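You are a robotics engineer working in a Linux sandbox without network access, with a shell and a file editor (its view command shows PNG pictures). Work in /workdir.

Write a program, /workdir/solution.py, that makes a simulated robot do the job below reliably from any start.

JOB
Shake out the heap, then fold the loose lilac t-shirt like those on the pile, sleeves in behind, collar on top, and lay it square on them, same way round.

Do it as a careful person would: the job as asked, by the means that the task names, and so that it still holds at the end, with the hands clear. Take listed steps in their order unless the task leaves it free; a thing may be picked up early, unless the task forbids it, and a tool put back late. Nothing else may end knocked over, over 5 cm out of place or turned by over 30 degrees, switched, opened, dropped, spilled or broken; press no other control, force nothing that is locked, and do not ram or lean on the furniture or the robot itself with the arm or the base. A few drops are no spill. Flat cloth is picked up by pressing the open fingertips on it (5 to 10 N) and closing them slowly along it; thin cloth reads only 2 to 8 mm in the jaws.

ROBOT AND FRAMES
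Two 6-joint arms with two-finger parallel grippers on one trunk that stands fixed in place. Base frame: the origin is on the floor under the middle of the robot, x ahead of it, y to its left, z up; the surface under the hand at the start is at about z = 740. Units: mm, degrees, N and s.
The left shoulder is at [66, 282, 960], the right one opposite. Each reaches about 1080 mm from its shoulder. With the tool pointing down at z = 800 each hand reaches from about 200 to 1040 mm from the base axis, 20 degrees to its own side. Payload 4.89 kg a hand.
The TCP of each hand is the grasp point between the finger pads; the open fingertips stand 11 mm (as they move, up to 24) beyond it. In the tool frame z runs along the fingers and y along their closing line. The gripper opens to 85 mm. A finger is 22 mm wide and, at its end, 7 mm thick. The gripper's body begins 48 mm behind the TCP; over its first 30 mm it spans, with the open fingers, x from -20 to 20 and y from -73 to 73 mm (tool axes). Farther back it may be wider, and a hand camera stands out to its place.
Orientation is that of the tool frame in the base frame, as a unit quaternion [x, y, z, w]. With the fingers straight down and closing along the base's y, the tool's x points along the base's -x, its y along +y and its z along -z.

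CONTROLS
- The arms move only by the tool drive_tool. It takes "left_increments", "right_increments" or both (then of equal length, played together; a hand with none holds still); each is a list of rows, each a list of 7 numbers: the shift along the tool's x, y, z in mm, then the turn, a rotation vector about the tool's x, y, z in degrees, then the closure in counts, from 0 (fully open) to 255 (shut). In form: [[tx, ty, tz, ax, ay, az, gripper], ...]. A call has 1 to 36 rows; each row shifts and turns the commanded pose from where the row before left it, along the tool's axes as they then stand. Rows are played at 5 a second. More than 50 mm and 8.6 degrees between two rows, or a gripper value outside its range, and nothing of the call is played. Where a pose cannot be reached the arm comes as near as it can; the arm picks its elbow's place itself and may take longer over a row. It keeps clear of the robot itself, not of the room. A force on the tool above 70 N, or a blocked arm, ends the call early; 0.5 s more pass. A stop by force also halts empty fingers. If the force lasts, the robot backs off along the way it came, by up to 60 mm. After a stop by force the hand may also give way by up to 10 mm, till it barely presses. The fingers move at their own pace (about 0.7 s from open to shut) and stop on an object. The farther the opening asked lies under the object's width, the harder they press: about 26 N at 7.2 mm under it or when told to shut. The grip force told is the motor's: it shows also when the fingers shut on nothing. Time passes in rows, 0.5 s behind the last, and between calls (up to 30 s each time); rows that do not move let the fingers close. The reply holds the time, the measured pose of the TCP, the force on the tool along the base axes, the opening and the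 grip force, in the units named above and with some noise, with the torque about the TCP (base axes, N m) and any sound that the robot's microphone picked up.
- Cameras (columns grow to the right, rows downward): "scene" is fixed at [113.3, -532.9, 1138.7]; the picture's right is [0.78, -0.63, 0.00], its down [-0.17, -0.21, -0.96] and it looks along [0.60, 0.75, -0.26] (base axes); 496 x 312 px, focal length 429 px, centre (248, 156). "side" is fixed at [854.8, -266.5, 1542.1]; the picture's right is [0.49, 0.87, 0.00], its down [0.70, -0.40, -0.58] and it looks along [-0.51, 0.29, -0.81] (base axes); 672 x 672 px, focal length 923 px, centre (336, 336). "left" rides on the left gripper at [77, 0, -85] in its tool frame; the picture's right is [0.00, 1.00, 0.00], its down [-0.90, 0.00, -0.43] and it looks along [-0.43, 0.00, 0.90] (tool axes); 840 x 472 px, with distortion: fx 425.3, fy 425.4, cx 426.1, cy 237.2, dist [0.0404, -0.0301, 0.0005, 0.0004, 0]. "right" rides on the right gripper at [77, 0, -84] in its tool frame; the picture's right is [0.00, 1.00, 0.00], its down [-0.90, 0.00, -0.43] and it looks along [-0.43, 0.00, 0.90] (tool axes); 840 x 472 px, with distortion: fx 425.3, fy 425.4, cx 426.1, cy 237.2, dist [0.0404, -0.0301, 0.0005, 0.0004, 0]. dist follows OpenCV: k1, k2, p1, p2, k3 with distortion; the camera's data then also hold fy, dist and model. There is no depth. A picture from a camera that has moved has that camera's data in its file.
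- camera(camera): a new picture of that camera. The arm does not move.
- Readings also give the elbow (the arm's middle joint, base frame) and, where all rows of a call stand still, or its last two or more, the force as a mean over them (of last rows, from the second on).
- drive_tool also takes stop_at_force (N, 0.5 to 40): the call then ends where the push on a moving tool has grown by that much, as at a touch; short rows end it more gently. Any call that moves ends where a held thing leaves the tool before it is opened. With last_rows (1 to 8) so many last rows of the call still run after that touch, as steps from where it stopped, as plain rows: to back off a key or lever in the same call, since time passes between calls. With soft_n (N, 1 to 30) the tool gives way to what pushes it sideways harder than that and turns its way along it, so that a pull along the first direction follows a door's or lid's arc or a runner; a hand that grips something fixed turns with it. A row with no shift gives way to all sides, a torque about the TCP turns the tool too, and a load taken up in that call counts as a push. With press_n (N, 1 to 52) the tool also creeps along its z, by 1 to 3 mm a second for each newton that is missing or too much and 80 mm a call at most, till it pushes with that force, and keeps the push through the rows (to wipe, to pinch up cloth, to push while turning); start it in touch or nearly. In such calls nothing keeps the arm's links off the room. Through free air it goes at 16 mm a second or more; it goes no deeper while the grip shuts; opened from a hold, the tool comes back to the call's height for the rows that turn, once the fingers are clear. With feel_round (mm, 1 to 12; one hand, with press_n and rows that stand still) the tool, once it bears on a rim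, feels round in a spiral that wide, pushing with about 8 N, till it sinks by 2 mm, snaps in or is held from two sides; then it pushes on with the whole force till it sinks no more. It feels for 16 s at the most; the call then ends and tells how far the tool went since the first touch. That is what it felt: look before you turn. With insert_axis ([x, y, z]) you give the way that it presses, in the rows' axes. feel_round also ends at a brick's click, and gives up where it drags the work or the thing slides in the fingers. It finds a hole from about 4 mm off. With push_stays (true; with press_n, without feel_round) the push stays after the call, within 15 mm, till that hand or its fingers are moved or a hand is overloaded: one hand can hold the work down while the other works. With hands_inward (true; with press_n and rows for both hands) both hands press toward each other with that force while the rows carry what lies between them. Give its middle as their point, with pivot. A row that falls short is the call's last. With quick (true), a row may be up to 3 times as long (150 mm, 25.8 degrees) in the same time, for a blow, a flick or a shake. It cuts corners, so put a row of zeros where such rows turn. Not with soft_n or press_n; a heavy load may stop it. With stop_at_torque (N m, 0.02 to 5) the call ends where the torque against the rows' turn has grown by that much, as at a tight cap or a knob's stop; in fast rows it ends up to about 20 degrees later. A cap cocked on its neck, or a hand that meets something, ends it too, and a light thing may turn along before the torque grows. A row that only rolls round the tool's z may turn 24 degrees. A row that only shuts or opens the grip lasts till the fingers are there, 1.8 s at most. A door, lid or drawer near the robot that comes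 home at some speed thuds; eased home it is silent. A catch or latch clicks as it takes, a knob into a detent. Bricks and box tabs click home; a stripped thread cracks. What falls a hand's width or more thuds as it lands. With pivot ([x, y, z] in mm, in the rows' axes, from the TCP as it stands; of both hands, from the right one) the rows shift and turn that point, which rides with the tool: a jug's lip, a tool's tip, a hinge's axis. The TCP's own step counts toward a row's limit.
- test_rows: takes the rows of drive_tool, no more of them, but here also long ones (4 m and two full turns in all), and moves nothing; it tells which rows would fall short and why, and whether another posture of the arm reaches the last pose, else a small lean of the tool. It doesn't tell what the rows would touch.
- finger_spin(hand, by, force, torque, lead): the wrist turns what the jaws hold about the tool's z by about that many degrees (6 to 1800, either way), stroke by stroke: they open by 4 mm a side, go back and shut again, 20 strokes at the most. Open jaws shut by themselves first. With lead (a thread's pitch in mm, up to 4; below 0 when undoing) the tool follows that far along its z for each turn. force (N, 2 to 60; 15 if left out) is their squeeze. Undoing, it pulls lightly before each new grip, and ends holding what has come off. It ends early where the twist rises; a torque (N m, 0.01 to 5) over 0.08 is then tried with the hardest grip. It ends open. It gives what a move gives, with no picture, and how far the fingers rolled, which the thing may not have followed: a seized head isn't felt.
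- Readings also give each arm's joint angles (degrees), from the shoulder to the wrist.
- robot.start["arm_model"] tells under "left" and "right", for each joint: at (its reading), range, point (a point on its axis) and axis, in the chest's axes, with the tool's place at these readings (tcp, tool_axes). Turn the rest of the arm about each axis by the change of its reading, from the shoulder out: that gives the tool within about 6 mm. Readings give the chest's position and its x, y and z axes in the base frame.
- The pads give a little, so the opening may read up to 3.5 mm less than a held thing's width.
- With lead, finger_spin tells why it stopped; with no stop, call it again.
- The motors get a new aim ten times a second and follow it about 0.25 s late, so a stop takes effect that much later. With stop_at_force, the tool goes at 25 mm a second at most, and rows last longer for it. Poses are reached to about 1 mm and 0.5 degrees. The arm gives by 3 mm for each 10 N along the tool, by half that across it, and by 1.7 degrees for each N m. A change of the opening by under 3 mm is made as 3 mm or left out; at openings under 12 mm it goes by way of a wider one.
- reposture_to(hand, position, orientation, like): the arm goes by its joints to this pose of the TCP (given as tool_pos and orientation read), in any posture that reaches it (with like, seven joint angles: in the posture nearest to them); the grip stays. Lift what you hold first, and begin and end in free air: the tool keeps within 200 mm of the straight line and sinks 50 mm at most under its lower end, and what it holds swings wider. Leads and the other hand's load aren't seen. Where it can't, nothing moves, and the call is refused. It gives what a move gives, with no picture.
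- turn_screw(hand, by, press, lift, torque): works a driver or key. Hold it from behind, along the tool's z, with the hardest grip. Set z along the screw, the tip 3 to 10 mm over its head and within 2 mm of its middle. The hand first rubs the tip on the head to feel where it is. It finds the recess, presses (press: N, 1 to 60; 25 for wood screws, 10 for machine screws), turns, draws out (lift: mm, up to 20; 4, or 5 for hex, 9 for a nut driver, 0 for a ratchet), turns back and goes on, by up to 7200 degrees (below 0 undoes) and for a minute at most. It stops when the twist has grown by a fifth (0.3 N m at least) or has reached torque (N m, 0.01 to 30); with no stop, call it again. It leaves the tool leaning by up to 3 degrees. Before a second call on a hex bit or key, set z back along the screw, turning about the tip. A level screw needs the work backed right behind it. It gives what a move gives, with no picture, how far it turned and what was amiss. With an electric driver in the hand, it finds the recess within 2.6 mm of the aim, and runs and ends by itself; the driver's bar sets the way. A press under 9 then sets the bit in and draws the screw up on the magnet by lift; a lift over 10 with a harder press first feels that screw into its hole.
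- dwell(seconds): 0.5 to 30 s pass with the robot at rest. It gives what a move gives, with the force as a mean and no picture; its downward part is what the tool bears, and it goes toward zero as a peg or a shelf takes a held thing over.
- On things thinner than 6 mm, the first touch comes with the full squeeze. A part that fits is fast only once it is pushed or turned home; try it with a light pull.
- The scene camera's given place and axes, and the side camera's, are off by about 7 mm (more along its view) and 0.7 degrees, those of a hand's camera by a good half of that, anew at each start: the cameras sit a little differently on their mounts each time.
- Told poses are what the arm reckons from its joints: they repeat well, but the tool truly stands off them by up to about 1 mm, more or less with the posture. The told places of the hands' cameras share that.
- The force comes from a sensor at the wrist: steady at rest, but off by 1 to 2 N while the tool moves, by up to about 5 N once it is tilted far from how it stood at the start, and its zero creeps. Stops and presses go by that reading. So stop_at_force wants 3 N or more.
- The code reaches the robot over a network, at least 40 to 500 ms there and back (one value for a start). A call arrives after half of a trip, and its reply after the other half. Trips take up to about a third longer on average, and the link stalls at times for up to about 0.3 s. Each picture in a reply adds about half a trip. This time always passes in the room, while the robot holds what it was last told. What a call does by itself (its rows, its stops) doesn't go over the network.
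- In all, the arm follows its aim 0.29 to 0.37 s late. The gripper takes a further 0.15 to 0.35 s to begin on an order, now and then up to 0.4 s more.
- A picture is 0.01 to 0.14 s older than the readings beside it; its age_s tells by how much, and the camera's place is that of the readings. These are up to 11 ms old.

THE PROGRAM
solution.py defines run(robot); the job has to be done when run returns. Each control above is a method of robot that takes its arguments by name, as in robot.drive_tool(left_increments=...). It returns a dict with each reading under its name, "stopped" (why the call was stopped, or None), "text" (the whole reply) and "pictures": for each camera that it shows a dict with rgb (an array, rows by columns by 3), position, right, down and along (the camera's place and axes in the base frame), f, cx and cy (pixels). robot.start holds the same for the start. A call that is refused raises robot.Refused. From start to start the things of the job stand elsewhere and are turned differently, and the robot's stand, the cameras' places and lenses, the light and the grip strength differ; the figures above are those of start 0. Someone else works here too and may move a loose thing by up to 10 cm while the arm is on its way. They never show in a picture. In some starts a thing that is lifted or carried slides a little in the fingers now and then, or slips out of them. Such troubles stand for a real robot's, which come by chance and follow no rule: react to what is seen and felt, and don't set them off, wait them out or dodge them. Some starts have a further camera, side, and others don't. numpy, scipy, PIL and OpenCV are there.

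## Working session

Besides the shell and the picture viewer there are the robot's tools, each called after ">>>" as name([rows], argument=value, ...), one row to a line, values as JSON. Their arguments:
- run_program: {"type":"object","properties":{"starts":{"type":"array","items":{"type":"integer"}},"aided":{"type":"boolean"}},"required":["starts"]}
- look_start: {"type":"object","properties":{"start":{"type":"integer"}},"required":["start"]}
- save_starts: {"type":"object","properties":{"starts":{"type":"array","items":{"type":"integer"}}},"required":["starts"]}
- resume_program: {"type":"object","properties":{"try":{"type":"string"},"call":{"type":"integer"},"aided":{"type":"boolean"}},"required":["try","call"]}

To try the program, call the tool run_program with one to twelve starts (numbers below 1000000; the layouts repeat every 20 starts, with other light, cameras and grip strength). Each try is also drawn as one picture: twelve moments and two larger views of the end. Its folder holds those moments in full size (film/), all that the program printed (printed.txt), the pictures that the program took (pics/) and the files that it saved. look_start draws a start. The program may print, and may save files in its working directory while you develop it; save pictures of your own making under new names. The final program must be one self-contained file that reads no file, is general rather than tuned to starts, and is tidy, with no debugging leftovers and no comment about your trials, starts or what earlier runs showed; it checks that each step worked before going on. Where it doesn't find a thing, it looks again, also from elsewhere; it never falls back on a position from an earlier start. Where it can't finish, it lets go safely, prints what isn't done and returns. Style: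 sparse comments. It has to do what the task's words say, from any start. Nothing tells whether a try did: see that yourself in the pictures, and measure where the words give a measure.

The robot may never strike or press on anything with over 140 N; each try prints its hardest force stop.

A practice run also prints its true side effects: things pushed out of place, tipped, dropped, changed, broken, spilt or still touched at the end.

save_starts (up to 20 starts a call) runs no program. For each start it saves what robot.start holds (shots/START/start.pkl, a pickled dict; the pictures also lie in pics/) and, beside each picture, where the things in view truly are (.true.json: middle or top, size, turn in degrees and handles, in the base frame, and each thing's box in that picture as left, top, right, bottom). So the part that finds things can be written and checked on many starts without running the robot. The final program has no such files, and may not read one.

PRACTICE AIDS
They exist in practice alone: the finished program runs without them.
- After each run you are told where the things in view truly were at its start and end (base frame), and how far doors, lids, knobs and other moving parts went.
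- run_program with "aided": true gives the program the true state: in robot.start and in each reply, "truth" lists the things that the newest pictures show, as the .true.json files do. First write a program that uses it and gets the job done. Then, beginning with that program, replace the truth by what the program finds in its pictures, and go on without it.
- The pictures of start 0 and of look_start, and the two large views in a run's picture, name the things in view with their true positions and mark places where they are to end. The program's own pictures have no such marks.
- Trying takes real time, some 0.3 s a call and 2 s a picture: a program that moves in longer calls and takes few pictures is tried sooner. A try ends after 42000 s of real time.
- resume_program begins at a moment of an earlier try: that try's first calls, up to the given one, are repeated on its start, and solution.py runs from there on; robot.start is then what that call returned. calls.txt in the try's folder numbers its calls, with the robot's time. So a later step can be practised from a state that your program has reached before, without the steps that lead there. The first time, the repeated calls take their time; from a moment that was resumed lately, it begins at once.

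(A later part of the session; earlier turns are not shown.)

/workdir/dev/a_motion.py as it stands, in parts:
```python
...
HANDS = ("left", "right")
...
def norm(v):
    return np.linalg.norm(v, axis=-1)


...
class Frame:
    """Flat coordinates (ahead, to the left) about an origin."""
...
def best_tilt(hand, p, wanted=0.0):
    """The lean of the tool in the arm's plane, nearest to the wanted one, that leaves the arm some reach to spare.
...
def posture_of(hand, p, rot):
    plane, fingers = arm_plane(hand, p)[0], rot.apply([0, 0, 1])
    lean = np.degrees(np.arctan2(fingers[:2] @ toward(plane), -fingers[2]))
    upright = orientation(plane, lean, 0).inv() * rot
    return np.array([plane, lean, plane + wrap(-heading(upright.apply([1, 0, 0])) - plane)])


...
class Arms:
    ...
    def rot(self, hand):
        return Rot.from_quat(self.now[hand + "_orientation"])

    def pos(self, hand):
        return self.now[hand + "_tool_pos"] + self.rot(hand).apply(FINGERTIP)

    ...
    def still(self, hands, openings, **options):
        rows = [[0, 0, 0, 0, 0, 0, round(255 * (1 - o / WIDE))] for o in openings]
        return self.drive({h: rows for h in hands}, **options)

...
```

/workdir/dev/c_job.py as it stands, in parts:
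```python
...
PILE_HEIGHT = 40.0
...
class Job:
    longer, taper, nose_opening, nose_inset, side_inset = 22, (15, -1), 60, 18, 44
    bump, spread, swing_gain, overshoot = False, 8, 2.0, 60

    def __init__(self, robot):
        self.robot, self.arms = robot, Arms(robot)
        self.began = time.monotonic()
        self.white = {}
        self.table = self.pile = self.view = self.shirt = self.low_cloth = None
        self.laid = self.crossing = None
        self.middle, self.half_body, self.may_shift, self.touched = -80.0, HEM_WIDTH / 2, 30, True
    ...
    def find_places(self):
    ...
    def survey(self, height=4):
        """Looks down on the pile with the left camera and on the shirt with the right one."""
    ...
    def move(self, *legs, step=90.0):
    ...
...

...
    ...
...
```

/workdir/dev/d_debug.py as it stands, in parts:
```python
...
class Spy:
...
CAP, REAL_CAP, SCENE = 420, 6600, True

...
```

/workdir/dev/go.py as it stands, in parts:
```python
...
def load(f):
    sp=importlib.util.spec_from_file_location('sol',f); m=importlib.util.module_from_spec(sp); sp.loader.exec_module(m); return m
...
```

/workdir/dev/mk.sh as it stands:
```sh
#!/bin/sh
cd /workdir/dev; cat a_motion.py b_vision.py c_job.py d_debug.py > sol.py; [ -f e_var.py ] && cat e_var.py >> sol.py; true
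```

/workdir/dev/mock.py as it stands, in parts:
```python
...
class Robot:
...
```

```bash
        start = self.arms.pos("right")
        height = max(start[2] - TABLE, 450)
        self.move({"right": start + [0, 0, 120], "left": dict(pos=at((x - 150, 520), height), yaw=0, opening=WIDE)},
                  {"right": dict(pos=at((x - 20, -60), height), yaw=30)}, {"right": at((x - 20, -60), 950)})
        self.shake(140, 3, {"right": self.arms.pos("right")})
        end = at((x, -540), 310)
        self.move({"right": at((x, -10), 850)}, {"rows": 2}, {"right": end, "left": at((x - 130, -40), 440)}, step=68)
        self.view = self.look("left")
        cloth = self.loose_cloth(self.view)
        points = GRID[cloth]
        if (points[:, 1] > end[1] + 40).any():
            points = points[points[:, 1] > end[1] + 40]
        reach = norm(points - end[:2])
        tip = points[reach > reach.max() - 6].mean(0)
        self.note("trail", tip, reach.max() + 290)
        return tip, into_cloth(cloth, tip), reach.max() + 290

    def shake_out(self, end=None):
        """Shakes the shirt by one end, takes its lowest tip in the other hand and lays it out between the two."""
        if not self.arms.holds("right"):
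            self.pinch({"right": self.tip_spot("right", *(end or self.loose_end()), inset=24)}, 56, thickness=12, force=7, check=False)
        for last in (False, False, True):
            tip, inward, length = self.shake_and_trail()
            if length > 690 or (last and length > 520):
                break
            self.move({"right": at((self.arms.pos("right")[0], -700), 130), "left": at((self.table.near + 130, 420), 450)})
            self.let_go(["right"])
            if last:
                self.middle = -400.0
                raise Setback("the shirt stays tangled")
            self.move({"right": self.arms.pos("right") + [0, 0, 80]})
            self.pinch({"right": self.tip_spot("right", tip, inward)}, 52, thickness=8, force=6, check=False)
        self.pinch({"left": self.tip_spot("left", tip, inward, -90)}, check=False)
        self.lay_near(self.hold_up(min(length - 58, 672)))

    def hold_up(self, width, height=770):
        """Lifts the shirt between both hands, draws it taut and shakes it; returns the taut width."""
        left, right = (self.arms.pos(h) for h in HANDS)
        start, span = frame_between(left, right), norm(left - right)
        goal = Frame((self.table.near + 300, -70), 0)
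        between = [Frame(start.origin + t * (goal.origin - start.origin), (1 - t) * start.angle)
                   .pair(0, min(span + t * (width - span), width), 150 + (height - 150) * t) for t in (0.3, 0.6, 1.0)]
        self.move({"left": left + [0, 0, 90], "right": right + [0, 0, 90], "stiff": True}, *between, {"rows": 3})
        width = self.tauten(goal, height, width) - 26
        self.shake(110, 2, {h: at(goal.point(0, SIDE[h] * width / 2), height) for h in HANDS})
        return width

    def lay_near(self, width):
        """Lays the hanging shirt down beside the pile, drawing it toward the robot."""
        self.middle = min(-90.0, self.pile_edge() - 60 - width / 2)
        frame = Frame((np.clip(self.table.near + 115, 365, 490), self.middle), 0)
        far = 550
        while any(best_tilt(h, want["pos"])[1] < 8 for h, want in frame.pair(far, width, 590).items()):
            far -= 20
        self.move(frame.pair(far, width, 600), {"rows": 2}, step=62)
        self.move(frame.pair(far / 2, width, 310), frame.pair(0, width, 36), step=62)
        self.laid = [self.arms.pos(h)[:2] for h in HANDS]
        self.let_go()

    def lay_far(self, width):
        """Draws the shirt by its hem over the table's near edge until it lies stretched out, the hem within reach."""
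        frame = Frame((np.clip(330, self.table.near - 32, self.table.near - 22), min(-20, self.pile_edge() - 335)), 0)
        while any(best_tilt(h, want["pos"])[1] < 8 for h, want in frame.pair(SHIRT_LENGTH, width, 25).items()):
            frame = Frame(frame.point(-6, 3), 0)
        self.note("hem hold", width)
        self.move({**frame.pair(-28, width, SHIRT_LENGTH + 60), "rows": 7}, {"rows": 3}, frame.pair(-28, width, SHIRT_LENGTH - 60), step=58)
        self.move(*[frame.pair(SHIRT_LENGTH - short, width, height) for short, height in ((210, 130), (80, 45), (-8, 18))], step=60)
        self.middle = frame.origin[1]
        self.let_go(opening=60)
        return frame

    def for_hands(self, a, b):
        """Two corners in the order of the hands that can take them, or None."""
        for pair in sorted([(a, b), (b, a)], key=lambda pair: -arms_apart(pair[0].tip, pair[1].tip)):
            reach = min(max(best_tilt(h, at(c.tip + inset * c.inward, 0))[1] for inset in (20, 40)) for h, c in zip(HANDS, pair))
            if arms_apart(pair[0].tip, pair[1].tip) > 170 and reach > 3:
                return pair
        return None

    def corners(self):
        return [c for c in find_corners(self.shirt) if c.tip[0] < self.table.far - 25]

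    def hem_corners(self):
        corners = [c for c in self.corners() if c.angle < 122]
        pairs = [(a, b) for a in corners for b in corners
                 if a is not b and a.angle + b.angle < 222 and hem_between(self.view, self.shirt, a.tip, b.tip)]
        self.note("corners", self.corners(), len(pairs))
        pair = min(pairs, key=lambda pair: abs(norm(pair[0].tip - pair[1].tip) - HEM_WIDTH), default=None)
        return pair and self.for_hands(*pair)

    def spread_corners(self):
        """The tip that hung lowest in the last hold, and the end of that hold that lies farther from it."""
        line = frame_between(*self.laid)
        lowest = max(self.corners(), key=lambda c: line.local(c.tip)[0] - c.angle / 2, default=None)
        if lowest is None or line.local(lowest.tip)[0] < 230:
            return None
        place = max(self.laid, key=lambda p: norm(p - lowest.tip))
        ends = [c for c in self.corners() if norm(c.tip - place) < 130]
        return ends and self.for_hands(lowest, min(ends, key=lambda c: norm(c.tip - place) + c.angle))

    def take(self, pair, square):
        """Pinches two corners; returns how far they lie apart."""
        across, spots = frame_between(pair[0].tip, pair[1].tip).angle, {}
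        for h, c in zip(HANDS, pair):
            inset = next((d for d in (20, 30) if best_tilt(h, at(c.tip + d * c.inward, 0))[1] > 3), 40)
            place, yaw = self.tip_spot(h, c.tip, c.inward, across - 90 * SIDE[h], inset)
            spots[h] = place, across - 90 * SIDE[h] if square else yaw
        self.pinch(spots)
        self.laid = None
        return norm(pair[0].tip - pair[1].tip)

    def open_further(self, fussy):
        """One more hold and lay; returns the shirt's middle line once it lies open, face down, its collar toward the robot."""
        hem = self.hem_corners()
        spread = self.laid and self.spread_corners()
        if hem:
            self.take(hem, True)
            width = self.hold_up(416)
            if 395 < width < 505:
                frame = self.lay_far(width)
                self.survey()
                frame, length, edges = self.lying(frame)
                contrast = neckline(self.view, frame)
                self.note("flat", frame.origin, frame.angle, length, contrast, edges[2][::10].round(), edges[1][::10].round())
                if contrast > 0.06:
                    # Shaken out from this sleeve, the same holds leave the other face up.
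                    tip = frame.point(edges[0][edges[2][:60].argmax()], edges[2][:60].max())
                    self.shake_out((tip, into_cloth(self.shirt, tip)))
                elif length > 630 and (min(edges[2].max(), -edges[1].min()) > 248 or not fussy):
                    return frame
            else:
                self.lay_near(width)
        elif spread:
            self.lay_near(self.hold_up(max(self.take(spread, False) - 30, 400)))
        else:
            self.shake_out()
        return None

    def open_out(self):
        if self.arms.holds("right"):
            self.shake_out()
        for turn in range(10):
            frame = self.on_fresh_look(self.open_further, turn < 3)
            if frame:
                return frame
        raise Setback("the shirt would not lie open")

    def on_fresh_look(self, step, argument, height=4):
        """Runs a step from a new survey, and once more if the shirt was moved while the hands were on their way."""
        if self.touched:
            self.survey(height)
        try:
            return step(argument)
        except Moved:
            self.note("moved")
            self.survey(height)
            return step(argument)

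    # Folding

    def lying(self, frame, by_right_edge=False):
        """The middle line, from the collar, of the shirt that lies roughly along frame; its length and its side edges."""
        points = GRID[self.shirt]
        hem = np.percentile(frame.local(points)[:, 0], 99.5)
        frame = centre_line(points, frame, hem - 370, hem - 40, 0 if by_right_edge else 0.5)
        frame = Frame(frame.point(0, self.half_body * by_right_edge), frame.angle)
        local = frame.local(points)
        start, hem = np.percentile(local[np.abs(local[:, 1]) < 110, 0], [0.1, 99.5])
        frame = Frame(frame.point(start), frame.angle)
        return frame, hem - start, extents(frame.local(points))

    def out_at(self, edges, side, ahead):
        return np.interp(ahead, edges[0], edges[2] if side == "left" else -edges[1])

    def half_widths(self):
        """Where the creases are to run at the shoulder and at the hem; the shoulders narrow as they are turned over."""
        return self.pile.width / 2 + np.array(self.taper)

    def arcs(self, frame, creases):
        """Legs that take each hand over its crease (mm from the middle line) and as far beyond it."""
        ways = {}
        for h, crease in creases.items():
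            ahead, left = frame.local(self.arms.pos(h))
            radius = max(abs(left) - crease - 18, 16)
            ways[h] = [at(frame.point(ahead, left - np.sign(left) * radius * (1 - np.cos(t))),
                          14 + (4 + 0.65 * radius) * np.sin(t)) for t in np.radians([30, 60, 90, 120, 150, 180])]
        return [{h: way[i] for h, way in ways.items()} for i in range(6)]

    def fold_side(self, frame, length, edges, side, creases):
        """Folds one side onto the back: that side's hand takes the hem, the other leans across to the shoulder."""
        other, hem = HANDS[side == "left"], length - 24
        # Leaning, and not stretched too far, the hem hand keeps its elbow above the arm that passes under it.
        while (norm(frame.point(hem, SIDE[side] * 225) - arm_base(side)) > 955
               or best_tilt(side, at(frame.point(hem, SIDE[side] * 50), 20))[1] < 8):
            hem -= 8
        spots = {h: (frame.point(ahead, SIDE[side] * (self.out_at(edges, side, ahead) - 14)), frame.angle)
                 for h, ahead in ((side, hem), (other, 110))}
        self.arms.lean, self.crossing = {h: CROSSING_LEAN for h in HANDS}, other
        self.pinch(spots, 42, force=5)
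        self.move(*self.arcs(frame, {other: creases[0], side: creases[1]}), step=48)
        self.let_go(opening=34, sweep={side: -38 * SIDE[side] * frame.axes[1]})

    def fold_left(self, frame):
        frame, length, edges = self.lying(frame)
        self.half_body = np.median(self.out_at(edges, "right", np.linspace(length - 350, length - 60, 20)))
        self.fold_side(frame, length, edges, "left", self.half_widths() + [10, -3])
        return frame

    def fold_right(self, frame):
        frame, length, edges = self.lying(frame, by_right_edge=True)
        wanted = self.half_widths()
        first = np.polyval(line_through(edges[0][12:-8], edges[2][12:-8]), [110, length - 24])
        self.note("half", frame.origin, frame.angle, first, edges[2][::10].round(), edges[1][::10].round())
        if np.abs(first - wanted + 15).max() > 35:
            raise Setback("the first side did not fold over")
        self.fold_side(frame, length, edges, "right", wanted + 0.6 * (wanted - first) + 4)
        return frame

    def turn_in(self, frame):
        """Lays a tip that stands out beyond the strip's edges onto the back."""
        frame, length, edges = self.lying(frame)
        along = np.arange(50, length - 20, 6)
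        outs = {h: self.out_at(edges, h, along) for h in HANDS}
        beyond = {h: out - np.polyval(line_through(along, out), along) for h, out in outs.items()}
        side = max(HANDS, key=lambda h: beyond[h].max())
        i = beyond[side].argmax()
        self.note("strip", side, along[i], beyond[side][i], edges[2][::10].round(), edges[1][::10].round())
        if beyond[side][i] > 14:
            out, opening = outs[side][i], np.clip(beyond[side][i] + 10, 24, 46)
            self.pinch({side: (frame.point(along[i], SIDE[side] * (out + 8 - opening / 2)), frame.angle)}, opening, force=5)
            self.move(*[{side: leg[side] + [0, 0, 14]} for leg in self.arcs(frame, {side: out - beyond[side][i] - 34})], step=48)
            self.let_go([side], 30)
        return frame

    def fold_across(self, frame):
        """Lifts the shoulders and lays them on the hem, so that the front comes on top."""
        frame, length, _ = self.lying(frame)
        frame = centre_line(GRID[self.shirt], frame, 60, length - 60)
        local = frame.local(GRID[self.shirt])
        ahead, low, high = extents(local)
        if np.abs(np.percentile((high - low)[8:-4], [10, 90]) - self.half_widths().sum()).max() > 32:
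            self.doubt("the strip is not as wide as the pile")
        hem = np.median(extents(local[np.abs(local[:, 1]) < 120][:, ::-1])[2])
        part, spots = (ahead > 55) & (ahead < 110), {}
        for h, out in zip(HANDS, (np.median(high[part]) - 25, np.median(low[part]) + 25)):
            seam = np.percentile(local[np.abs(local[:, 1] - out) < 10, 0], 0.5)
            spots[h] = frame.point(seam + 14, out), frame.angle - 90 * SIDE[h]
        frame = Frame(frame.origin + self.pinch(spots, 48, thickness=7), frame.angle)
        held = {h: frame.local(self.arms.pos(h)) for h in HANDS}
        tab, centre = np.mean(list(held.values()), 0)
        size = self.pile.length + self.longer
        top = size - tab

        def hands(ahead, height, spread, aside=0.0):
            """The hands turned over: the one that holds nearer to the collar now leads."""
            return {h: at(frame.point(ahead + tab - a, left + aside + SIDE[h] * spread), height) for h, (a, left) in held.items()}

        self.move(hands(tab + 10, 70, 0), hands(tab + 40, 220, self.spread), hands(tab + 50, top + 50, self.spread), step=50)
        local = frame.local(GRID[self.loose_cloth(self.look("left", 6))])
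        drawn = np.median(extents(local[np.abs(local[:, 1]) < 100][:, ::-1])[2])
        ahead, low, high = extents(local)
        aside = np.clip(np.median((low + high)[np.abs(ahead - drawn + 70) < 45]) / 2 - centre, -20, 20)
        end = drawn + 2 * size + 22 - hem - tab
        self.note("across", hem, tab, drawn, end, aside)
        self.move(*[hands(ahead, height, self.spread, share * aside) for ahead, height, share in (
            (end - top, top + 12, 0), (end - 60, 85, 1), (end, 26, 1))], step=50)
        self.let_go(opening=40, sweep={h: 30 * frame.axes[0] for h in HANDS})
        return frame

    # Laying it on the pile

    def take_packet(self, frame):
        """Pinches through all layers at the fold; returns a frame on the fold and the packet's length."""
        points = GRID[self.shirt]
        fold = np.percentile(frame.local(points)[:, 0], 0.5)
        frame = centre_line(points, frame, fold + 40, fold + 260)
        local = frame.local(points)
        across, near, _ = extents(local[:, ::-1])
        fold, collar, edges = np.median(near[np.abs(across) < 120]), np.percentile(local[:, 0], 99.9), extents(local)
        contrast = neckline(self.view, Frame(frame.point(collar), frame.angle + 180))
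        self.note("packet", collar - fold, contrast, edges[2][::6].round(), edges[1][::6].round(), (near[::5] - fold).round())
        if abs(collar - fold - self.pile.length - 10) > 32 or contrast < 0.04:
            self.doubt("the folded shirt is not like those on the pile")
        spots = {}
        for h in HANDS:
            left = SIDE[h] * (self.out_at(edges, h, fold + 50) - self.side_inset)
            spots[h] = frame.point(np.interp(left, across, near) + self.nose_inset, left), frame.angle - 90 * SIDE[h]
        shift = self.pinch(spots, self.nose_opening, thickness=10, force=7, least=4.2)
        return Frame(frame.point(fold) + shift, frame.angle), collar - fold

    def onto_pile(self, frame):
        frame, size = self.take_packet(frame)
        held = {h: frame.local(self.arms.pos(h)) for h in HANDS}
        self.move(*[self.holding(held, frame, *leg) for leg in ((20, 60), (0.55 * size, 0.65 * size), (0.8 * size, size + 65))], step=48)
        self.lay_packet(held, size)

    def holding(self, held, frame, ahead, height):
        """The hands for the packet's fold at this place, given where on the packet they hold."""
        return {h: dict(pos=at(frame.point(ahead + a, left), height), yaw=frame.angle - 90 * SIDE[h]) for h, (a, left) in held.items()}

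    def lay_packet(self, held, size):
        """Lands the collar beyond the pile's far edge and draws the packet toward the robot until it covers the pile."""
        hang = size - 14
        high, wanted = PILE_HEIGHT + hang + 40, hang + self.overshoot

        def plan():
            """Where the fold is to lie, how far the hands can go beyond that, and the run-up for a swing that makes up the rest."""
            goal, reach = Frame(self.pile.frame.point((self.pile.length - size) / 2 + 6), self.pile.frame.angle), wanted
            while best_tilt("right", self.holding(held, goal, reach, high)["right"]["pos"])[1] < 10:
                reach -= 4
            run_up = min(self.swing_gain * (wanted - reach), 330) * (wanted - reach > 36)
            tilt = best_tilt("right", self.holding(held, goal, reach, high)["right"]["pos"])[0]
            self.arms.lean["right"] = max(tilt, PILE_LEAN)
            self.move({**self.holding(held, goal, reach - run_up, high), "step": 48}, {"rows": 2})
            return goal, reach, run_up

        goal, reach, run_up = plan()
        shift = shift_between(self.look("left", 30), footprint(self.pile, 0), self.pile.frame.point(10, self.pile.width / 2 - 10))
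        self.note("hanging", held, size, wanted - reach, run_up, shift)
        if norm(shift) > 30:
            self.pile = self.pile._replace(frame=Frame(self.pile.frame.origin + shift, self.pile.frame.angle))
            goal, reach, run_up = plan()
        if run_up:
            legs = [{**self.holding(held, goal, reach, high), "rows": 3, "step": 140},
                    {**self.holding(held, goal, reach, high - 95), "step": 140}]
        else:
            legs = [self.holding(held, goal, reach - 8, high - 50)]
        halfway = min(reach - 20, 0.55 * hang)
        self.move(*legs, self.holding(held, goal, halfway, PILE_HEIGHT + 0.5 * hang), step=44)
        self.note("scene")
        self.arms.lean["right"] = PILE_LEAN
        self.move(self.holding(held, goal, 48, PILE_HEIGHT + 48), self.holding(held, goal, 0, PILE_HEIGHT + 16), step=36)
        self.note("landed")
        self.let_go(opening=self.nose_opening)

    def flaw_on_pile(self):
        """Looks at the pile from above; returns what is amiss with the shirt on it, if anything."""
        pile = self.pile
        middle = pile.frame.point(pile.length / 2)
        self.overlook(middle[0] - 135, middle[1], -200, 470)
        self.view = self.look("left", 48)
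        self.shirt = max(patches(self.view.lilac), key=lambda patch: (patch & footprint(pile, 0)).sum())
        local = pile.frame.local(GRID[self.shirt]) - [pile.length / 2, 0]
        beyond = np.abs(np.percentile(local, [0.1, 99.9], axis=0)) - [pile.length / 2, pile.width / 2]
        contrast = neckline(self.view, Frame(pile.frame.point(pile.length + 10), pile.frame.angle + 180))
        ribs = [self.view.ribs(pile.frame.point(ahead, side * (pile.width / 2 - 45)), 24)[1]
                for ahead in (45, pile.length / 2, pile.length - 70) for side in (1, -1)]
        self.note("inspect", beyond, contrast, ribs, pile.frame.origin, pile.frame.angle, pile.length, pile.width)
        self.note("scene")
        if (beyond > [36, 28]).any():
            return "the shirt sticks out over the pile"
        if contrast < 0.05:
            return "the collar does not show at the pile's far edge"
        return None

    def take_off_pile(self):
        place = self.pile.frame.point(20, 0)
        self.pinch({"left": (place, self.pile.frame.angle - 90)}, 50, thickness=12, force=5, check=False)
        self.move({"left": self.arms.pos("left") + [0, 0, 200]})

    def attempt(self):
        frame = self.open_out()
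        for step, height in ((self.fold_left, 4), (self.fold_right, 6), (self.turn_in, 8), (self.turn_in, 8),
                             (self.fold_across, 8), (self.onto_pile, 18)):
            frame = self.on_fresh_look(step, frame, height)
        flaw = self.flaw_on_pile()
        if flaw and self.has_time_for(330):
            self.note("setback", flaw)
            self.take_off_pile()
            raise Setback(flaw)
        return flaw

    def recover(self):
        """Lets go after a setback, unless the shirt hangs from the right hand; from the left it is laid out in a line."""
        arms, self.laid, self.touched = self.arms, None, True
        hanging = [h for h in HANDS if arms.holds(h) and arms.pos(h)[2] > TABLE + 170][-1:]
        self.let_go([h for h in HANDS if h not in hanging], 60)
        if hanging == ["left"]:
            x, y = self.table.near + 240, min(120, self.pile_edge() - 90)
            height = max(arms.pos("left")[2] - TABLE, 450)
            self.move({"left": arms.pos("left") + [0, 0, 60], "right": dict(pos=at((x - 120, -620), height), yaw=0, opening=WIDE)},
                      {"left": dict(pos=at((x, y), height), yaw=-30)}, {"left": at((x, y), 900)}, {"rows": 4},
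                      {"left": at((x - 80, y - 540), 50), "right": at((x - 120, -700), 450)}, step=70)
            self.let_go(["left"], 60)
            self.middle = y - 270

    def stand_clear(self):
        """Sets down whatever hangs from the hands, lets go and lifts them."""
        arms = self.arms
        lowered = {h: at(arms.pos(h), 120) for h in HANDS if arms.holds(h) and arms.pos(h)[2] > TABLE + 130}
        if lowered:
            arms.go(lowered, step=48)
        self.let_go(opening=WIDE)
        legs = self.rising()
        if legs:
            arms.go(*legs)


def run(robot):
    job, undone = Job(robot), "the pile or the table was not found"
    for tries in range(6):
        try:
            if not (job.table and job.pile or job.find_places()):
                break
            if tries:
                job.recover()
            undone = job.attempt()
            break
        except Setback as setback:
            undone = str(setback)
            job.note("setback", setback)
        except OutOfTime:
            undone = "time ran out"
            break
    if undone:
        job.stand_clear()
        print(f"Not done: the shirt does not lie neatly folded on the pile ({undone}).")
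    else:
        print("The shirt lies folded on the pile.")
E
python3 - <<'E'
s=open('/workdir/dev/d_debug.py').read()
s=s.replace("('pressed', 'pinched', 'hanging', 'setback', 'across')","('pressed', 'closing', 'pinched', 'hanging', 'landed', 'setback', 'across')")
s=s.replace("Job.note = _note\n","Job.note = _note\nJob.doubt = lambda self, why: self.note('DOUBT', why)\n")
s=s.replace("(a.now['clock'] > CAP or _time.time() - _t0 > REAL_CAP):","(a.now['clock'] > CAP or _time.time() - _t0 > REAL_CAP):\n        self.stand_clear()")
open('/workdir/dev/d_debug.py','w').write(s)
E
echo 'CAP, REAL_CAP = 2350, 110000' > e_var.py; ./mk.sh; python3 r2.py | cut -c1-200; sed -n 1,200p mock.py | grep -n "def \|class " 
```

```text
 0 near 315 y 454 a  -3 | short90   0 short115   0 | 90/0 gap  38@4 el  38 | 90/25 gap  29@4 el 109 | 105/0 gap  56@4 el  58 | 105/25 gap  28@4 el 133 | L tilt 0 46 R 0
 1 near 355 y 315 a   7 | short90   0 short115   0 | 90/0 gap  94@4 el  94 | 90/25 gap 129@1 el 129 | 105/0 gap 120@4 el 120 | 105/25 gap 155@4 el 158 | L tilt 0 45 R 0
 2 near 459 y 407 a  14 | short90  56 short115  40 | 90/0 gap  94@4 el  94 | 90/25 gap 130@3 el 130 | 105/0 gap 120@4 el 120 | 105/25 gap 159@3 el 159 | L tilt 0 153 R 0
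 3 near 409 y 543 a -21 | short90   0 short115   0 | 90/0 gap  55@4 el  55 | 90/25 gap  41@4 el 103 | 105/0 gap  65@4 el  68 | 105/25 gap  41@4 el 128 | L tilt 0 193 R 12
 4 near 338 y 510 a   0 | short90   0 short115   0 | 90/0 gap  41@4 el  41 | 90/25 gap  24@4 el 104 | 105/0 gap  53@4 el  57 | 105/25 gap  32@4 el 129 | L tilt 0 91 R 3
 5 near 302 y 389 a   5 | short90   0 short115   0 | 90/0 gap  67@4 el  67 | 90/25 gap  52@4 el 131 | 105/0 gap  69@4 el  88 | 105/25 gap  57@4 el 154 | L tilt -6 26 R 0
 6 near 370 y 442 a -12 | short90   0 short115   0 | 90/0 gap  41@4 el  41 | 90/25 gap  73@4 el 117 | 105/0 gap  62@4 el  62 | 105/25 gap  77@4 el 141 | L tilt 0 109 R 0
 7 near 399 y 528 a   2 | short90  56 short115  24 | 90/0 gap  74@4 el  74 | 90/25 gap  58@4 el 109 | 105/0 gap  90@4 el  91 | 105/25 gap  62@4 el 134 | L tilt 0 155 R 12
 8 near 308 y 437 a  -5 | short90   0 short115   0 | 90/0 gap  38@4 el  38 | 90/25 gap  26@4 el 111 | 105/0 gap  55@4 el  58 | 105/25 gap  27@4 el 135 | L tilt 0 35 R 0
 9 near 353 y 382 a -13 | short90   0 short115   0 | 90/0 gap  54@4 el  54 | 90/25 gap  93@4 el 127 | 105/0 gap  74@4 el  74 | 105/25 gap  91@4 el 151 | L tilt 0 79 R 0
10 near 329 y 358 a  -2 | short90   0 short115   0 | 90/0 gap  73@4 el  73 | 90/25 gap  92@4 el 134 | 105/0 gap  93@4 el  93 | 105/25 gap  95@4 el 156 | L tilt 0 33 R 0
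11 near 323 y 377 a  -3 | short90   0 short115   0 | 90/0 gap  64@4 el  64 | 90/25 gap  74@4 el 128 | 105/0 gap  83@4 el  83 | 105/25 gap  76@4 el 150 | L tilt 0 31 R 0
12 near 470 y 383 a   1 | short90   0 short115   0 | 90/0 gap  86@4 el  86 | 90/25 gap 133@2 el 133 | 105/0 gap 111@4 el 111 | 105/25 gap 162@2 el 162 | L tilt 0 181 R 0
13 near 331 y 499 a   0 | short90   0 short115   0 | 90/0 gap  37@4 el  37 | 90/25 gap  26@4 el 104 | 105/0 gap  52@4 el  56 | 105/25 gap  33@4 el 129 | L tilt 0 78 R 1
14 near 389 y 565 a -16 | short90   0 short115   0 | 90/0 gap  42@4 el  68 | 90/25 gap  22@4 el 100 | 105/0 gap  47@4 el  82 | 105/25 gap  22@4 el 126 | L tilt 0 182 R 16
15 near 375 y 499 a   3 | short90   4 short115   0 | 90/0 gap  59@4 el  59 | 90/25 gap  54@4 el 111 | 105/0 gap  75@4 el  75 | 105/25 gap  61@4 el 135 | L tilt 0 117 R 5
16 near 530 y 445 a   8 | short90 120 short115 100 | 90/0 gap 108@4 el 108 | 90/25 gap 132@3 el 132 | 105/0 gap 128@4 el 128 | 105/25 gap 158@4 el 158 | L tilt 0 243 R 12
17 near 359 y 481 a  -2 | short90   0 short115   0 | 90/0 gap  44@4 el  44 | 90/25 gap  50@4 el 111 | 105/0 gap  64@4 el  64 | 105/25 gap  57@4 el 135 | L tilt 0 99 R 0
18 near 457 y 423 a   8 | short90  36 short115  16 | 90/0 gap  86@4 el  86 | 90/25 gap 133@3 el 133 | 105/0 gap 111@4 el 111 | 105/25 gap 157@4 el 157 | L tilt 0 164 R 0
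19 near 365 y 521 a -11 | short90   0 short115   0 | 90/0 gap  38@4 el  38 | 90/25 gap  28@4 el 104 | 105/0 gap  53@4 el  53 | 105/25 gap  32@4 el 130 | L tilt 0 134 R 5
80 [np.int64(80), np.int64(80), np.int64(83)]
90 [np.int64(100), np.int64(100), np.int64(103)]
105 [np.int64(130), np.int64(130), np.int64(132)]
blocked case (69, 'elbow', 'w2') 69
10:def ext(gap): return np.interp(gap,[0,25,39,52,64,85],[24.5,24.5,23,21,18.4,11.5])
11:def arm(h,p,R):
27:def balls(h,P):
32:def pile_of(k):
36:def heap(c,seed,W):
48:class Refused(Exception): pass
49:class Robot:
51:    def __init__(s,seed,out=None,flat=None,slip=0.0,**kw):
74:    def pose(s,h):
76:    def ground(s,p):
81:    def note(s,m):
84:    def run(s,T,aim=None):
117:    def truth(s):
120:    def reply(s,stop,press=None):
128:    def drive_tool(s,left_increments=None,right_increments=None,quick=False,press_n=None,**kw):
174:    def dwell(s,seconds): s.n+=1; s.run(seconds); return s.reply(None)
175:    def close(s):
183:    def sheet(s,f,cols=8):
185:    def snap(s):
192:    def render(s,pic,w,h,key):
198:        def plane(ax,val,test,col):
```

```bash
cd /workdir/dev; wc -l a_motion.py b_vision.py c_job.py sol.py; python3 -m py_compile sol.py && echo ok
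cat g2.py | head -40; sed -n 128,175p mock.py
```

```text
   214 a_motion.py
   215 b_vision.py
   640 c_job.py
  1151 sol.py
  2220 total
ok
# snapshot of the packet (stage=snap) or final stage from it.  usage: O=tag python3 g2.py seed snapname [attr=val]
import sys, os, time, pickle
sys.path.insert(0,'/workdir/dev')
import mock, numpy as np, cv2
from go import load
seed=int(sys.argv[1]); snap=f'/tmp/mock/snap_{sys.argv[2]}.pkl'
out=f'/tmp/mock/'+os.environ.get('O','a'); t=time.time()
near=mock.NEAR[seed%20]
pc,pa=mock.pile_of(seed%20); y=min(-60,pc[1]-200-352)
r=mock.Robot(seed,out,flat=((near+50,y),0,0),bend=float(os.environ.get('B',0.0008))); os.chdir(out)
m=load(os.environ.get('S','/workdir/dev/sol.py'))
for a in sys.argv[3:]:
    k,v=a.split('='); setattr(m.Job,k,eval(v))
nt=m.Job.note; tops=[]
def note(self,*w):
    if w[0] in ('survey',): tops.append(r.top(None)[:,90:])
    if w[0] not in ('pressed','pinched','taut','corners','survey','shift','scene','inspect'): nt(self,*w)
    if w[0]==os.environ.get('F'): r.fine=int(os.environ.get('FINE',2))
    if w[0]=='setback': raise m.Quit()
m.Job.note=note
job=m.Job(m.Spy(r)); job.middle=y
if not os.path.exists(snap):
    job.find_places()
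    frame=job.fold_across(job.fold_sides(*job.open_out())); job.move(*job.rising()); r.run(1)
    pickle.dump((r.c.x,frame.origin,frame.angle,job.middle),open(snap,'wb')); print('saved')
else:
    r.c.x[:],o,ang,job.middle=pickle.load(open(snap,'rb')); r.c.v[:]=0; frame=m.Frame(o,ang)
    job.find_places()
job.onto_pile(frame); job.move(*job.rising()); r.run(1)
u=np.array([np.cos(pa),np.sin(pa)]); A=np.array([u,[-u[1],u[0]]]); L=(r.c.x[:,:2]-pc)@A.T
far=L[:,0]>40; 
print('RESULT',os.environ.get('O'),sys.argv[1:],'x %.0f %.0f | y near %.0f %.0f far %.0f %.0f | top %.0f'%(L[:,0].min(),L[:,0].max(),L[~far,1].min(),L[~far,1].max(),L[far,1].min(),L[far,1].max(),r.c.x[:,2].max()),'keys',L[r.c.key].round().astype(int).tolist(),'warn',len(r.warn))
im=r.top(None,pc)[90:330,210:450].copy(); cv2.putText(im,os.environ.get('O',''),(3,14),0,0.5,(255,255,0))
cv2.imwrite('res.png',im[...,::-1]); cv2.imwrite('pack.png',tops[-1][...,::-1])
if os.environ.get('F'): r.sheet('/workdir/dev/m_%s.png'%os.environ['O'])
    def drive_tool(s,left_increments=None,right_increments=None,quick=False,press_n=None,**kw):
        s.n+=1; inc={h:np.array(v,float) for h,v in zip(HANDS,(left_increments,right_increments)) if v is not None}
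        n={len(v) for v in inc.values()}; assert len(n)==1; n=n.pop(); k=3 if quick else 1
        for v in inc.values():
            if not 1<=n<=36 or np.linalg.norm(v[:,:3],axis=1).max()>50*k or np.linalg.norm(v[:,3:6],axis=1).max()>8.6*k or v[:,6].min()<0 or v[:,6].max()>255: s.note('REFUSED rows'); raise Refused('rows too long')
        s.run(0.15); stop=None
        if press_n:
            for h in inc:
                p,r=s.cmd[h]; z=r.as_matrix()[:,2]; tip=p+z*ext(s.gap[h]); g=s.ground(tip)
                nearby=s.c.x[np.linalg.norm(s.c.x[:,:2]-tip[:2],axis=1)<25,2]; nearby=nearby[nearby<tip[2]+40]
                g+=2+(0.3*(nearby.max()-g) if len(nearby) else 0)+11*np.sqrt(max(0,1-z[2]**2))*0.5
                d=min(80,(g-tip[2])/z[2])
                if d>25: s.note('press travels %.0f'%d)
                s.cmd[h]=(p+z*d,r)
            s.run(0.3)
        for i in range(n):
            aim={};T=0.2;P={}
            for h in HANDS:
                p,r=s.cmd[h]
                if h in inc:
                    row=inc[h][i].copy(); row[2]+=(ext(s.want[h])-ext(85*(1-row[6]/255))) if press_n else 0; q,t=p+r.apply(row[:3]),r*Rot.from_rotvec(row[3:6],degrees=True); P[h],bad=arm(h,q,t.as_matrix())
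                    if bad: s.note(f'{h} row {i+1} {bad} at {q.round()}'); stop=f'{h} hand out of reach, approached as far as the arm can: row {i+1} ({bad})'; q,t=p,r; P[h]=None
                    else:
                        P0=arm(h,p,r.as_matrix())[0]
                        if P0: T=max(T,np.abs(P[h]['q']-P0['q']).max()/150)
                    aim[h]=(np.r_[p,r.as_matrix().ravel()],np.r_[q,t.as_matrix().ravel()]); s.cmd[h]=(q,t); s.want[h]=85*(1-row[6]/255)
                if P.get(h) is None: P[h]=arm(h,s.cmd[h][0],s.cmd[h][1].as_matrix())[0]
            if all(np.abs(v[i,:6]).max()<1e-6 for v in inc.values()): T=max(T,*[abs(s.want[h]-s.gap[h])/120+0.3*(s.want[h]!=s.gap[h]) for h in inc])
            if all(P.values()):
                A,B=balls('left',P['left']),balls('right',P['right'])
                d=(np.linalg.norm(A[:,None,:3]-B[None,:,:3],axis=2)-A[:,3:]-B[:,3]).min()
                if d<120:
                    LR=[(P[h]['p'],P[h]['R']) for h in HANDS]; d,d2=caps.elbow_gap(*LR),caps.gap(*LR)[0]
                    if d<54 or d2<8: s.note('arms near each other %d %d'%(d,d2))
                for h,b in (('left',A),('right',B)):
                    low=min(q[2]-q[3]-s.ground(q) for q in b[b[:,2]<900]) if (b[:,2]<900).any() else 99
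                    if low<3: s.note(f'{h} body hits the table {low:.0f}')
                    if (b[:,0]+b[:,3]).max()>s.near+745: s.note(f'{h} hits the wall')
                    p,r=s.cmd[h]; tip=p+r.apply([0,0,ext(s.want[h])])
                    if tip[2]<s.ground(tip)-4: s.note(f'{h} fingertip under the table {tip.round()}')
            s.slipped=None; s.run(round(T/0.005)*0.005,aim)
            if s.slipped: stop=f'stopped in row {i+1} ({s.slipped} hand): the held thing left the tool'
            if getattr(s,'fine',0) and i%s.fine==0: s.close()
            if stop: break
        s.run(0.6); s.snap()
        return s.reply(stop,press_n)
    def dwell(s,seconds): s.n+=1; s.run(seconds); return s.reply(None)
    def close(s):
```

```bash
cd /workdir/dev; cat > s1.py <<'E'
import numpy as np
def sim(run,drag,lag,rows=3,drop=95,L=355,clear=40,back=None,trace=False):
    n=14; l=L/n; P=np.array([[-run,L+clear-l*i] for i in range(n+1)],float); V=np.zeros_like(P)
    way=[(-run,L+clear)]+[(-run+run*(i+1)/rows,L+clear) for i in range(rows)]+[(0,L+clear-drop)]
    tgt=np.array([-(back or 150),L*0.5]); s=np.array(way[-1]); k=int(np.ceil(np.linalg.norm(tgt-s)/44))
    way+=[tuple(s+(tgt-s)*(i+1)/k) for i in range(k)]; way=np.array(way); T=np.arange(len(way))*0.2
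    dt=0.001; h=way[0].copy(); h1=h.copy(); first=None; peak=-1e9
    for t in np.arange(0,T[-1]+0.8,dt):
        c=np.array([np.interp(t,T,way[:,j]) for j in (0,1)])
        if lag[1]: h1+=(c-h1)*dt/lag[1]
        else: h1=c
        h+=(h1-h)*dt/lag[0]
        V[:,1]-=9810*dt; V*=1-drag*dt; Q=P+V*dt; Q[0]=h
        for _ in range(12):
            for o in (0,1):
                a,b=Q[o:-1:2],Q[o+1::2]; d=b-a; r=np.linalg.norm(d,axis=1,keepdims=True); e=d*(1-l/r)
                w=np.full((len(a),1),.5); 
                if o==0: w[0]=0
                a+=w*e; b-=(1-w)*e
        pen=np.maximum(-Q[:,1],0); dx=Q[:,0]-P[:,0]; Q[:,1]+=pen; Q[:,0]-=np.sign(dx)*np.minimum(np.abs(dx),0.7*pen)
        V=(Q-P)/dt; P=Q
        if first is None and pen[-1]>0: first=P[-1,0]
        peak=max(peak,P[-1,0])
    return round(peak),round(first or -999),round(P[-1,0])
for run in (100,200,300):
    for rows in (2,3):
        print(run,rows,[sim(run,drag,lag,rows,back=120) for drag in (0.5,2.5,5) for lag in ((0.08,0),(0.1,0.1),(0.22,0))])
E
timeout 550 python3 s1.py
```

```text
100 2 [(58, -1, 52), (40, -8, 39), (34, -12, 31), (23, -29, 21), (5, -33, -3), (4, -36, 3), (-6, -51, -6), (-19, -53, -27), (-22, -55, -22)]
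100 3 [(77, 36, 66), (65, 24, 50), (48, 14, 37), (49, 4, 49), (34, -5, 18), (23, -12, 23), (18, -23, 18), (7, -29, 7), (-3, -34, -11)]
200 2 [(107, 1, 64), (78, -16, 75), (47, -24, 33), (-4, -50, -7), (-16, -60, -16), (-26, -67, -26), (-64, -89, -65), (-64, -93, -64), (-70, -99, -70)]
200 3 [(135, 81, 89), (100, 55, 53), (75, 33, 53), (60, 8, 44), (30, -10, 25), (17, -24, 16), (-5, -44, -5), (-24, -55, -34), (-34, -65, -34)]
300 2 [(195, 8, 36), (122, -23, 93), (79, -36, 24), (35, -63, 22), (-6, -79, -6), (-33, -94, -33), (-69, -113, -69), (-80, -119, -80), (-95, -131, -95)]
300 3 [(163, 153, 76), (129, 118, 93), (91, 76, 83), (62, 13, 35), (34, -13, 33), (11, -35, 10), (-35, -61, -48), (-43, -76, -43), (-61, -92, -61)]
```

```bash
cd /workdir/dev; cat > s2.py <<'E'
import numpy as np, itertools
def simall(ways,conds,L=355,n=10,dt=0.002):
    W=np.array([w for w in ways for c in conds],float); C=np.array([c for w in ways for c in conds],float)
    B=len(W); l=L/n; P=np.zeros((B,n+1,2)); P[:]=W[:,0,None]; P[:,:,1]-=l*np.arange(n+1); V=np.zeros_like(P)
    h=W[:,0].copy(); h1=h.copy(); peak=np.full(B,-999.)
    N=W.shape[1]
    for t in np.arange(0,0.2*(N-1)+0.7,dt):
        u=np.minimum(t/0.2/C[:,4],N-1.0001); i=u.astype(int); f=(u-i)[:,None]; c=W[np.arange(B),i]*(1-f)+W[np.arange(B),i+1]*f
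        h1+=(c-h1)*dt/C[:,3:4]; h+=(h1-h)*dt/C[:,2:3]
        V[...,1]-=9810*dt; V*=1-(C[:,0,None,None]+C[:,1,None,None]*np.abs(V[...,:1])/1000)*dt; Q=P+V*dt; Q[:,0]=h
        for _ in range(14):
            for o in (0,1):
                a,b=Q[:,o:-1:2],Q[:,o+1::2]; d=b-a; r=np.sqrt((d*d).sum(-1,keepdims=True)); e=d*(1-l/r)
                w=np.full((1,a.shape[1],1),.5)
                if o==0: w[0,0]=0
                a+=w*e; b-=(1-w)*e
        pen=np.maximum(-Q[...,1],0); dx=Q[...,0]-P[...,0]; Q[...,1]+=pen; Q[...,0]-=np.sign(dx)*np.minimum(np.abs(dx),0.7*pen)
        V=(Q-P)/dt; P=Q; peak=np.maximum(peak,P[:,-1,0])
    return P[:,-1,0].reshape(len(ways),-1),peak.reshape(len(ways),-1)
L=355
conds=[(d,q,*lag,s) for d,q in ((0.5,0),(0.5,2),(2.5,0),(5,0)) for lag in ((0.06,0.04),(0.12,0.1)) for s in (1,1.15)]
ways=[];lab=[]
for run,prof,clear,drops in itertools.product((330,),((1/3,2/3,1),(.2,.55,.9,1),(.15,.45,.8,1),(.4,.8,1),(.3,.65,.93,1)),(25,60),((95,140),(40,140),(0,120),(20,160),(60,180),(0,60,170),(30,90,170),(0,150,190))):
    w=[(-run,L+clear)]+[(-run+run*p,L+clear) for p in prof]+[(0,L+clear-d) for d in drops]
    w+=[(0,L-150)]*(9-len(w)); ways.append(w); lab.append((run,np.round(prof,2).tolist(),clear,drops))
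E,K=simall(ways,conds)
for i in np.argsort(-E[:,:12].min(1)-0.3*E[:,12:].min(1))[:14]: print(lab[i],E[i].round().astype(int).tolist())
E
timeout 570 python3 s2.py
```

```text
(330, [0.4, 0.8, 1.0], 60, (40, 140)) [111, 61, 104, 53, 109, 81, 75, 58, 94, 59, 47, 52, 67, 59, 38, 45]
(330, [0.4, 0.8, 1.0], 60, (95, 140)) [91, 59, 108, 74, 121, 95, 104, 55, 77, 103, 85, 78, 37, 21, 3, 10]
(330, [0.33, 0.67, 1.0], 60, (0, 150, 190)) [129, 109, 118, 69, 141, 113, 93, 63, 107, 96, 86, 63, 72, 19, 40, -28]
(330, [0.33, 0.67, 1.0], 60, (60, 180)) [159, 129, 139, 104, 124, 107, 90, 80, 110, 97, 78, 54, 17, 37, -16, 16]
(330, [0.4, 0.8, 1.0], 25, (60, 180)) [156, 111, 127, 103, 93, 127, 93, 80, 83, 70, 55, 74, 5, 29, -21, -5]
(330, [0.33, 0.67, 1.0], 25, (0, 60, 170)) [117, 54, 107, 39, 120, 75, 76, 43, 116, 72, 73, 39, 53, 45, 31, 24]
(330, [0.4, 0.8, 1.0], 25, (0, 150, 190)) [144, 95, 132, 84, 133, 84, 40, 76, 130, 81, 99, 34, 86, 67, 34, 41]
(330, [0.4, 0.8, 1.0], 25, (0, 120)) [122, 80, 114, 66, 107, 83, 103, 59, 132, 77, 33, 50, 73, 65, 36, 44]
(330, [0.4, 0.8, 1.0], 25, (20, 160)) [134, 102, 129, 95, 137, 96, 107, 82, 131, 102, 89, 41, 103, 63, 10, 29]
(330, [0.33, 0.67, 1.0], 25, (0, 120)) [151, 113, 135, 90, 140, 115, 46, 75, 117, 97, 77, 41, 51, 56, 6, 32]
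(330, [0.4, 0.8, 1.0], 25, (30, 90, 170)) [92, 40, 102, 61, 102, 77, 86, 57, 118, 63, 91, 40, 54, 47, 8, 16]
(330, [0.4, 0.8, 1.0], 60, (0, 150, 190)) [105, 63, 96, 42, 112, 75, 83, 55, 119, 55, 90, 55, 80, 12, 55, -12]
(330, [0.33, 0.67, 1.0], 60, (20, 160)) [150, 115, 131, 85, 143, 113, 108, 59, 66, 93, 29, 66, 60, 60, 32, 39]
(330, [0.4, 0.8, 1.0], 60, (20, 160)) [125, 77, 113, 57, 101, 80, 106, 58, 116, 95, 45, 58, 74, 61, 44, -25]
```

```bash
cd /workdir/dev; python3 - <<'E'
s=open('c_job.py').read()
s=s.replace("bump, spread, swing_gain, overshoot = False, 8, 2.0, 60","bump, spread, drops, overshoot = False, 8, (20, 160), 60")
s=s.replace("""            while best_tilt("right", self.holding(held, goal, reach, high)["right"]["pos"])[1] < 10:
                reach -= 4
            run_up = min(self.swing_gain * (wanted - reach), 330) * (wanted - reach > 36)
""","""            while best_tilt("right", self.holding(held, goal, reach, high)["right"]["pos"])[1] < 8:
                reach -= 4
            run_up = min(3 * (wanted - reach), 330) * (wanted - reach > 60)
""")
s=s.replace("""            legs = [{**self.holding(held, goal, reach, high), "rows": 3, "step": 140},
                    {**self.holding(held, goal, reach, high - 95), "step": 140}]
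""","""            legs = [{**self.holding(held, goal, reach, high), "rows": 3, "step": 145},
                    *[{**self.holding(held, goal, reach, high - drop), "step": 145} for drop in self.drops]]
""")
s=s.replace("""        halfway = min(reach - 20, 0.55 * hang)
        self.move(*legs, self.holding(held, goal, halfway, PILE_HEIGHT + 0.5 * hang), step=44)""","""        self.move(*legs, self.holding(held, goal, min(reach - 20, 0.55 * hang), PILE_HEIGHT + 0.47 * hang), step=44)""")
open('c_job.py','w').write(s)
E
cat > t6.py <<'E'

def run(robot):
    job = Job(Spy(robot)); a = job.arms
    job.find_places(); job.survey()
    go = a.go
    def timed(*legs, **kw):
        t = a.now['clock']; n = job.robot.n; left = go(*legs, **kw)
        print('   go dt %.2f calls %d left %d' % (a.now['clock'] - t, job.robot.n - n, len(left)), *[(a.pos(h).round().tolist(), round(posture_of(h, a.pos(h), a.rot(h))[1])) for h in HANDS])
        return left
    frame = Frame((job.table.near + 210, -60), 0); size = 369
    held = {'left': np.array([26., 98]), 'right': np.array([26., -98])}
    job.move(job.holding(held, frame, 0.8 * size, size + 65))
    a.still(HANDS, [0])
    a.go = timed
    job.move({'left': a.pos('left') + [0, 0, 1]})
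    try:
        job.lay_packet(held, size)
        print(job.flaw_on_pile())
    except Setback as e:
        print('SETBACK', e)
E
./mk.sh; cat a_motion.py b_vision.py c_job.py d_debug.py t6.py > ../solution.py; sed -i 's/^CAP, REAL_CAP, SCENE = 420, 6600, True/CAP, REAL_CAP, SCENE = 420, 6600, False/' ../solution.py
mkdir -p /tmp/mock; cat > /tmp/rt.py <<'E'
import sys,os; sys.path.insert(0,'/workdir/dev')
import mock
from go import load
m=load('/workdir/solution.py'); r=mock.Robot(int(sys.argv[1]),'/tmp/mock/t'); os.chdir('/tmp/mock/t'); m.run(r); print(r.warn)
E
timeout 400 python3 /tmp/rt.py 7 2>&1 | cut -c1-260
```

```text
6 t3 r15 survey | truth [[482, -20, 742], [626, 42, 742], [447, -123, 742], [658, 118, 742]] neck [523.0, -4.0, 749.0] open 0 top 845.9068797009421
   go dt 1.00 calls 1 left 0 ([825.0, 38.0, 1175.0], 22) ([825.0, -158.0, 1174.0], 15)
   go dt 5.10 calls 2 left 0 ([364.0, 622.0, 1175.0], 0) ([373.0, 426.0, 1176.0], 78)
12 t14 r15 hanging {l:[26. 98.] r:[ 26. -98.]} 369 136 330 [ 4. -4.] | l [ 364. 622. 1175.] gap 0.0 grip 26 F [-0. 0. 0.1] r [ 373. 426. 1176.] gap 0.0 grip 26 F [1.7 3.7 0.4]
   go dt 2.60 calls 1 left 0 ([610.0, 634.0, 947.0], 0) ([619.0, 438.0, 947.0], 78)
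13 t17 r15 scene
   go dt 2.30 calls 1 left 0 ([415.0, 625.0, 796.0], 0) ([424.0, 429.0, 796.0], 25)
14 t19 r15 landed | l [415. 625. 796.] gap 0.0 grip 26 F [ 0.1 -0.1 0.4] r [424. 429. 796.] gap 0.0 grip 26 F [0.5 0.1 0.4]
   go dt 3.10 calls 1 left 0 ([437.0, 534.0, 1210.0], 0) ([437.0, -200.0, 1210.0], 0)
17 t24 r16 inspect [[ 0.6 -2.3] [-15.2 -1.3]] 0.147 [0.00502 0.00524 0.00326 0.00249 0.00431 0.00606] [397.5 525.6] 2.73 349 273 | truth [[482, -20, 742], [626, 42, 742], [447, -123, 742], [658, 118, 742]] neck [523.0, -4.0, 749.0] open 0 top 845.9068797009421
17 t24 r16 scene
None
[]
```

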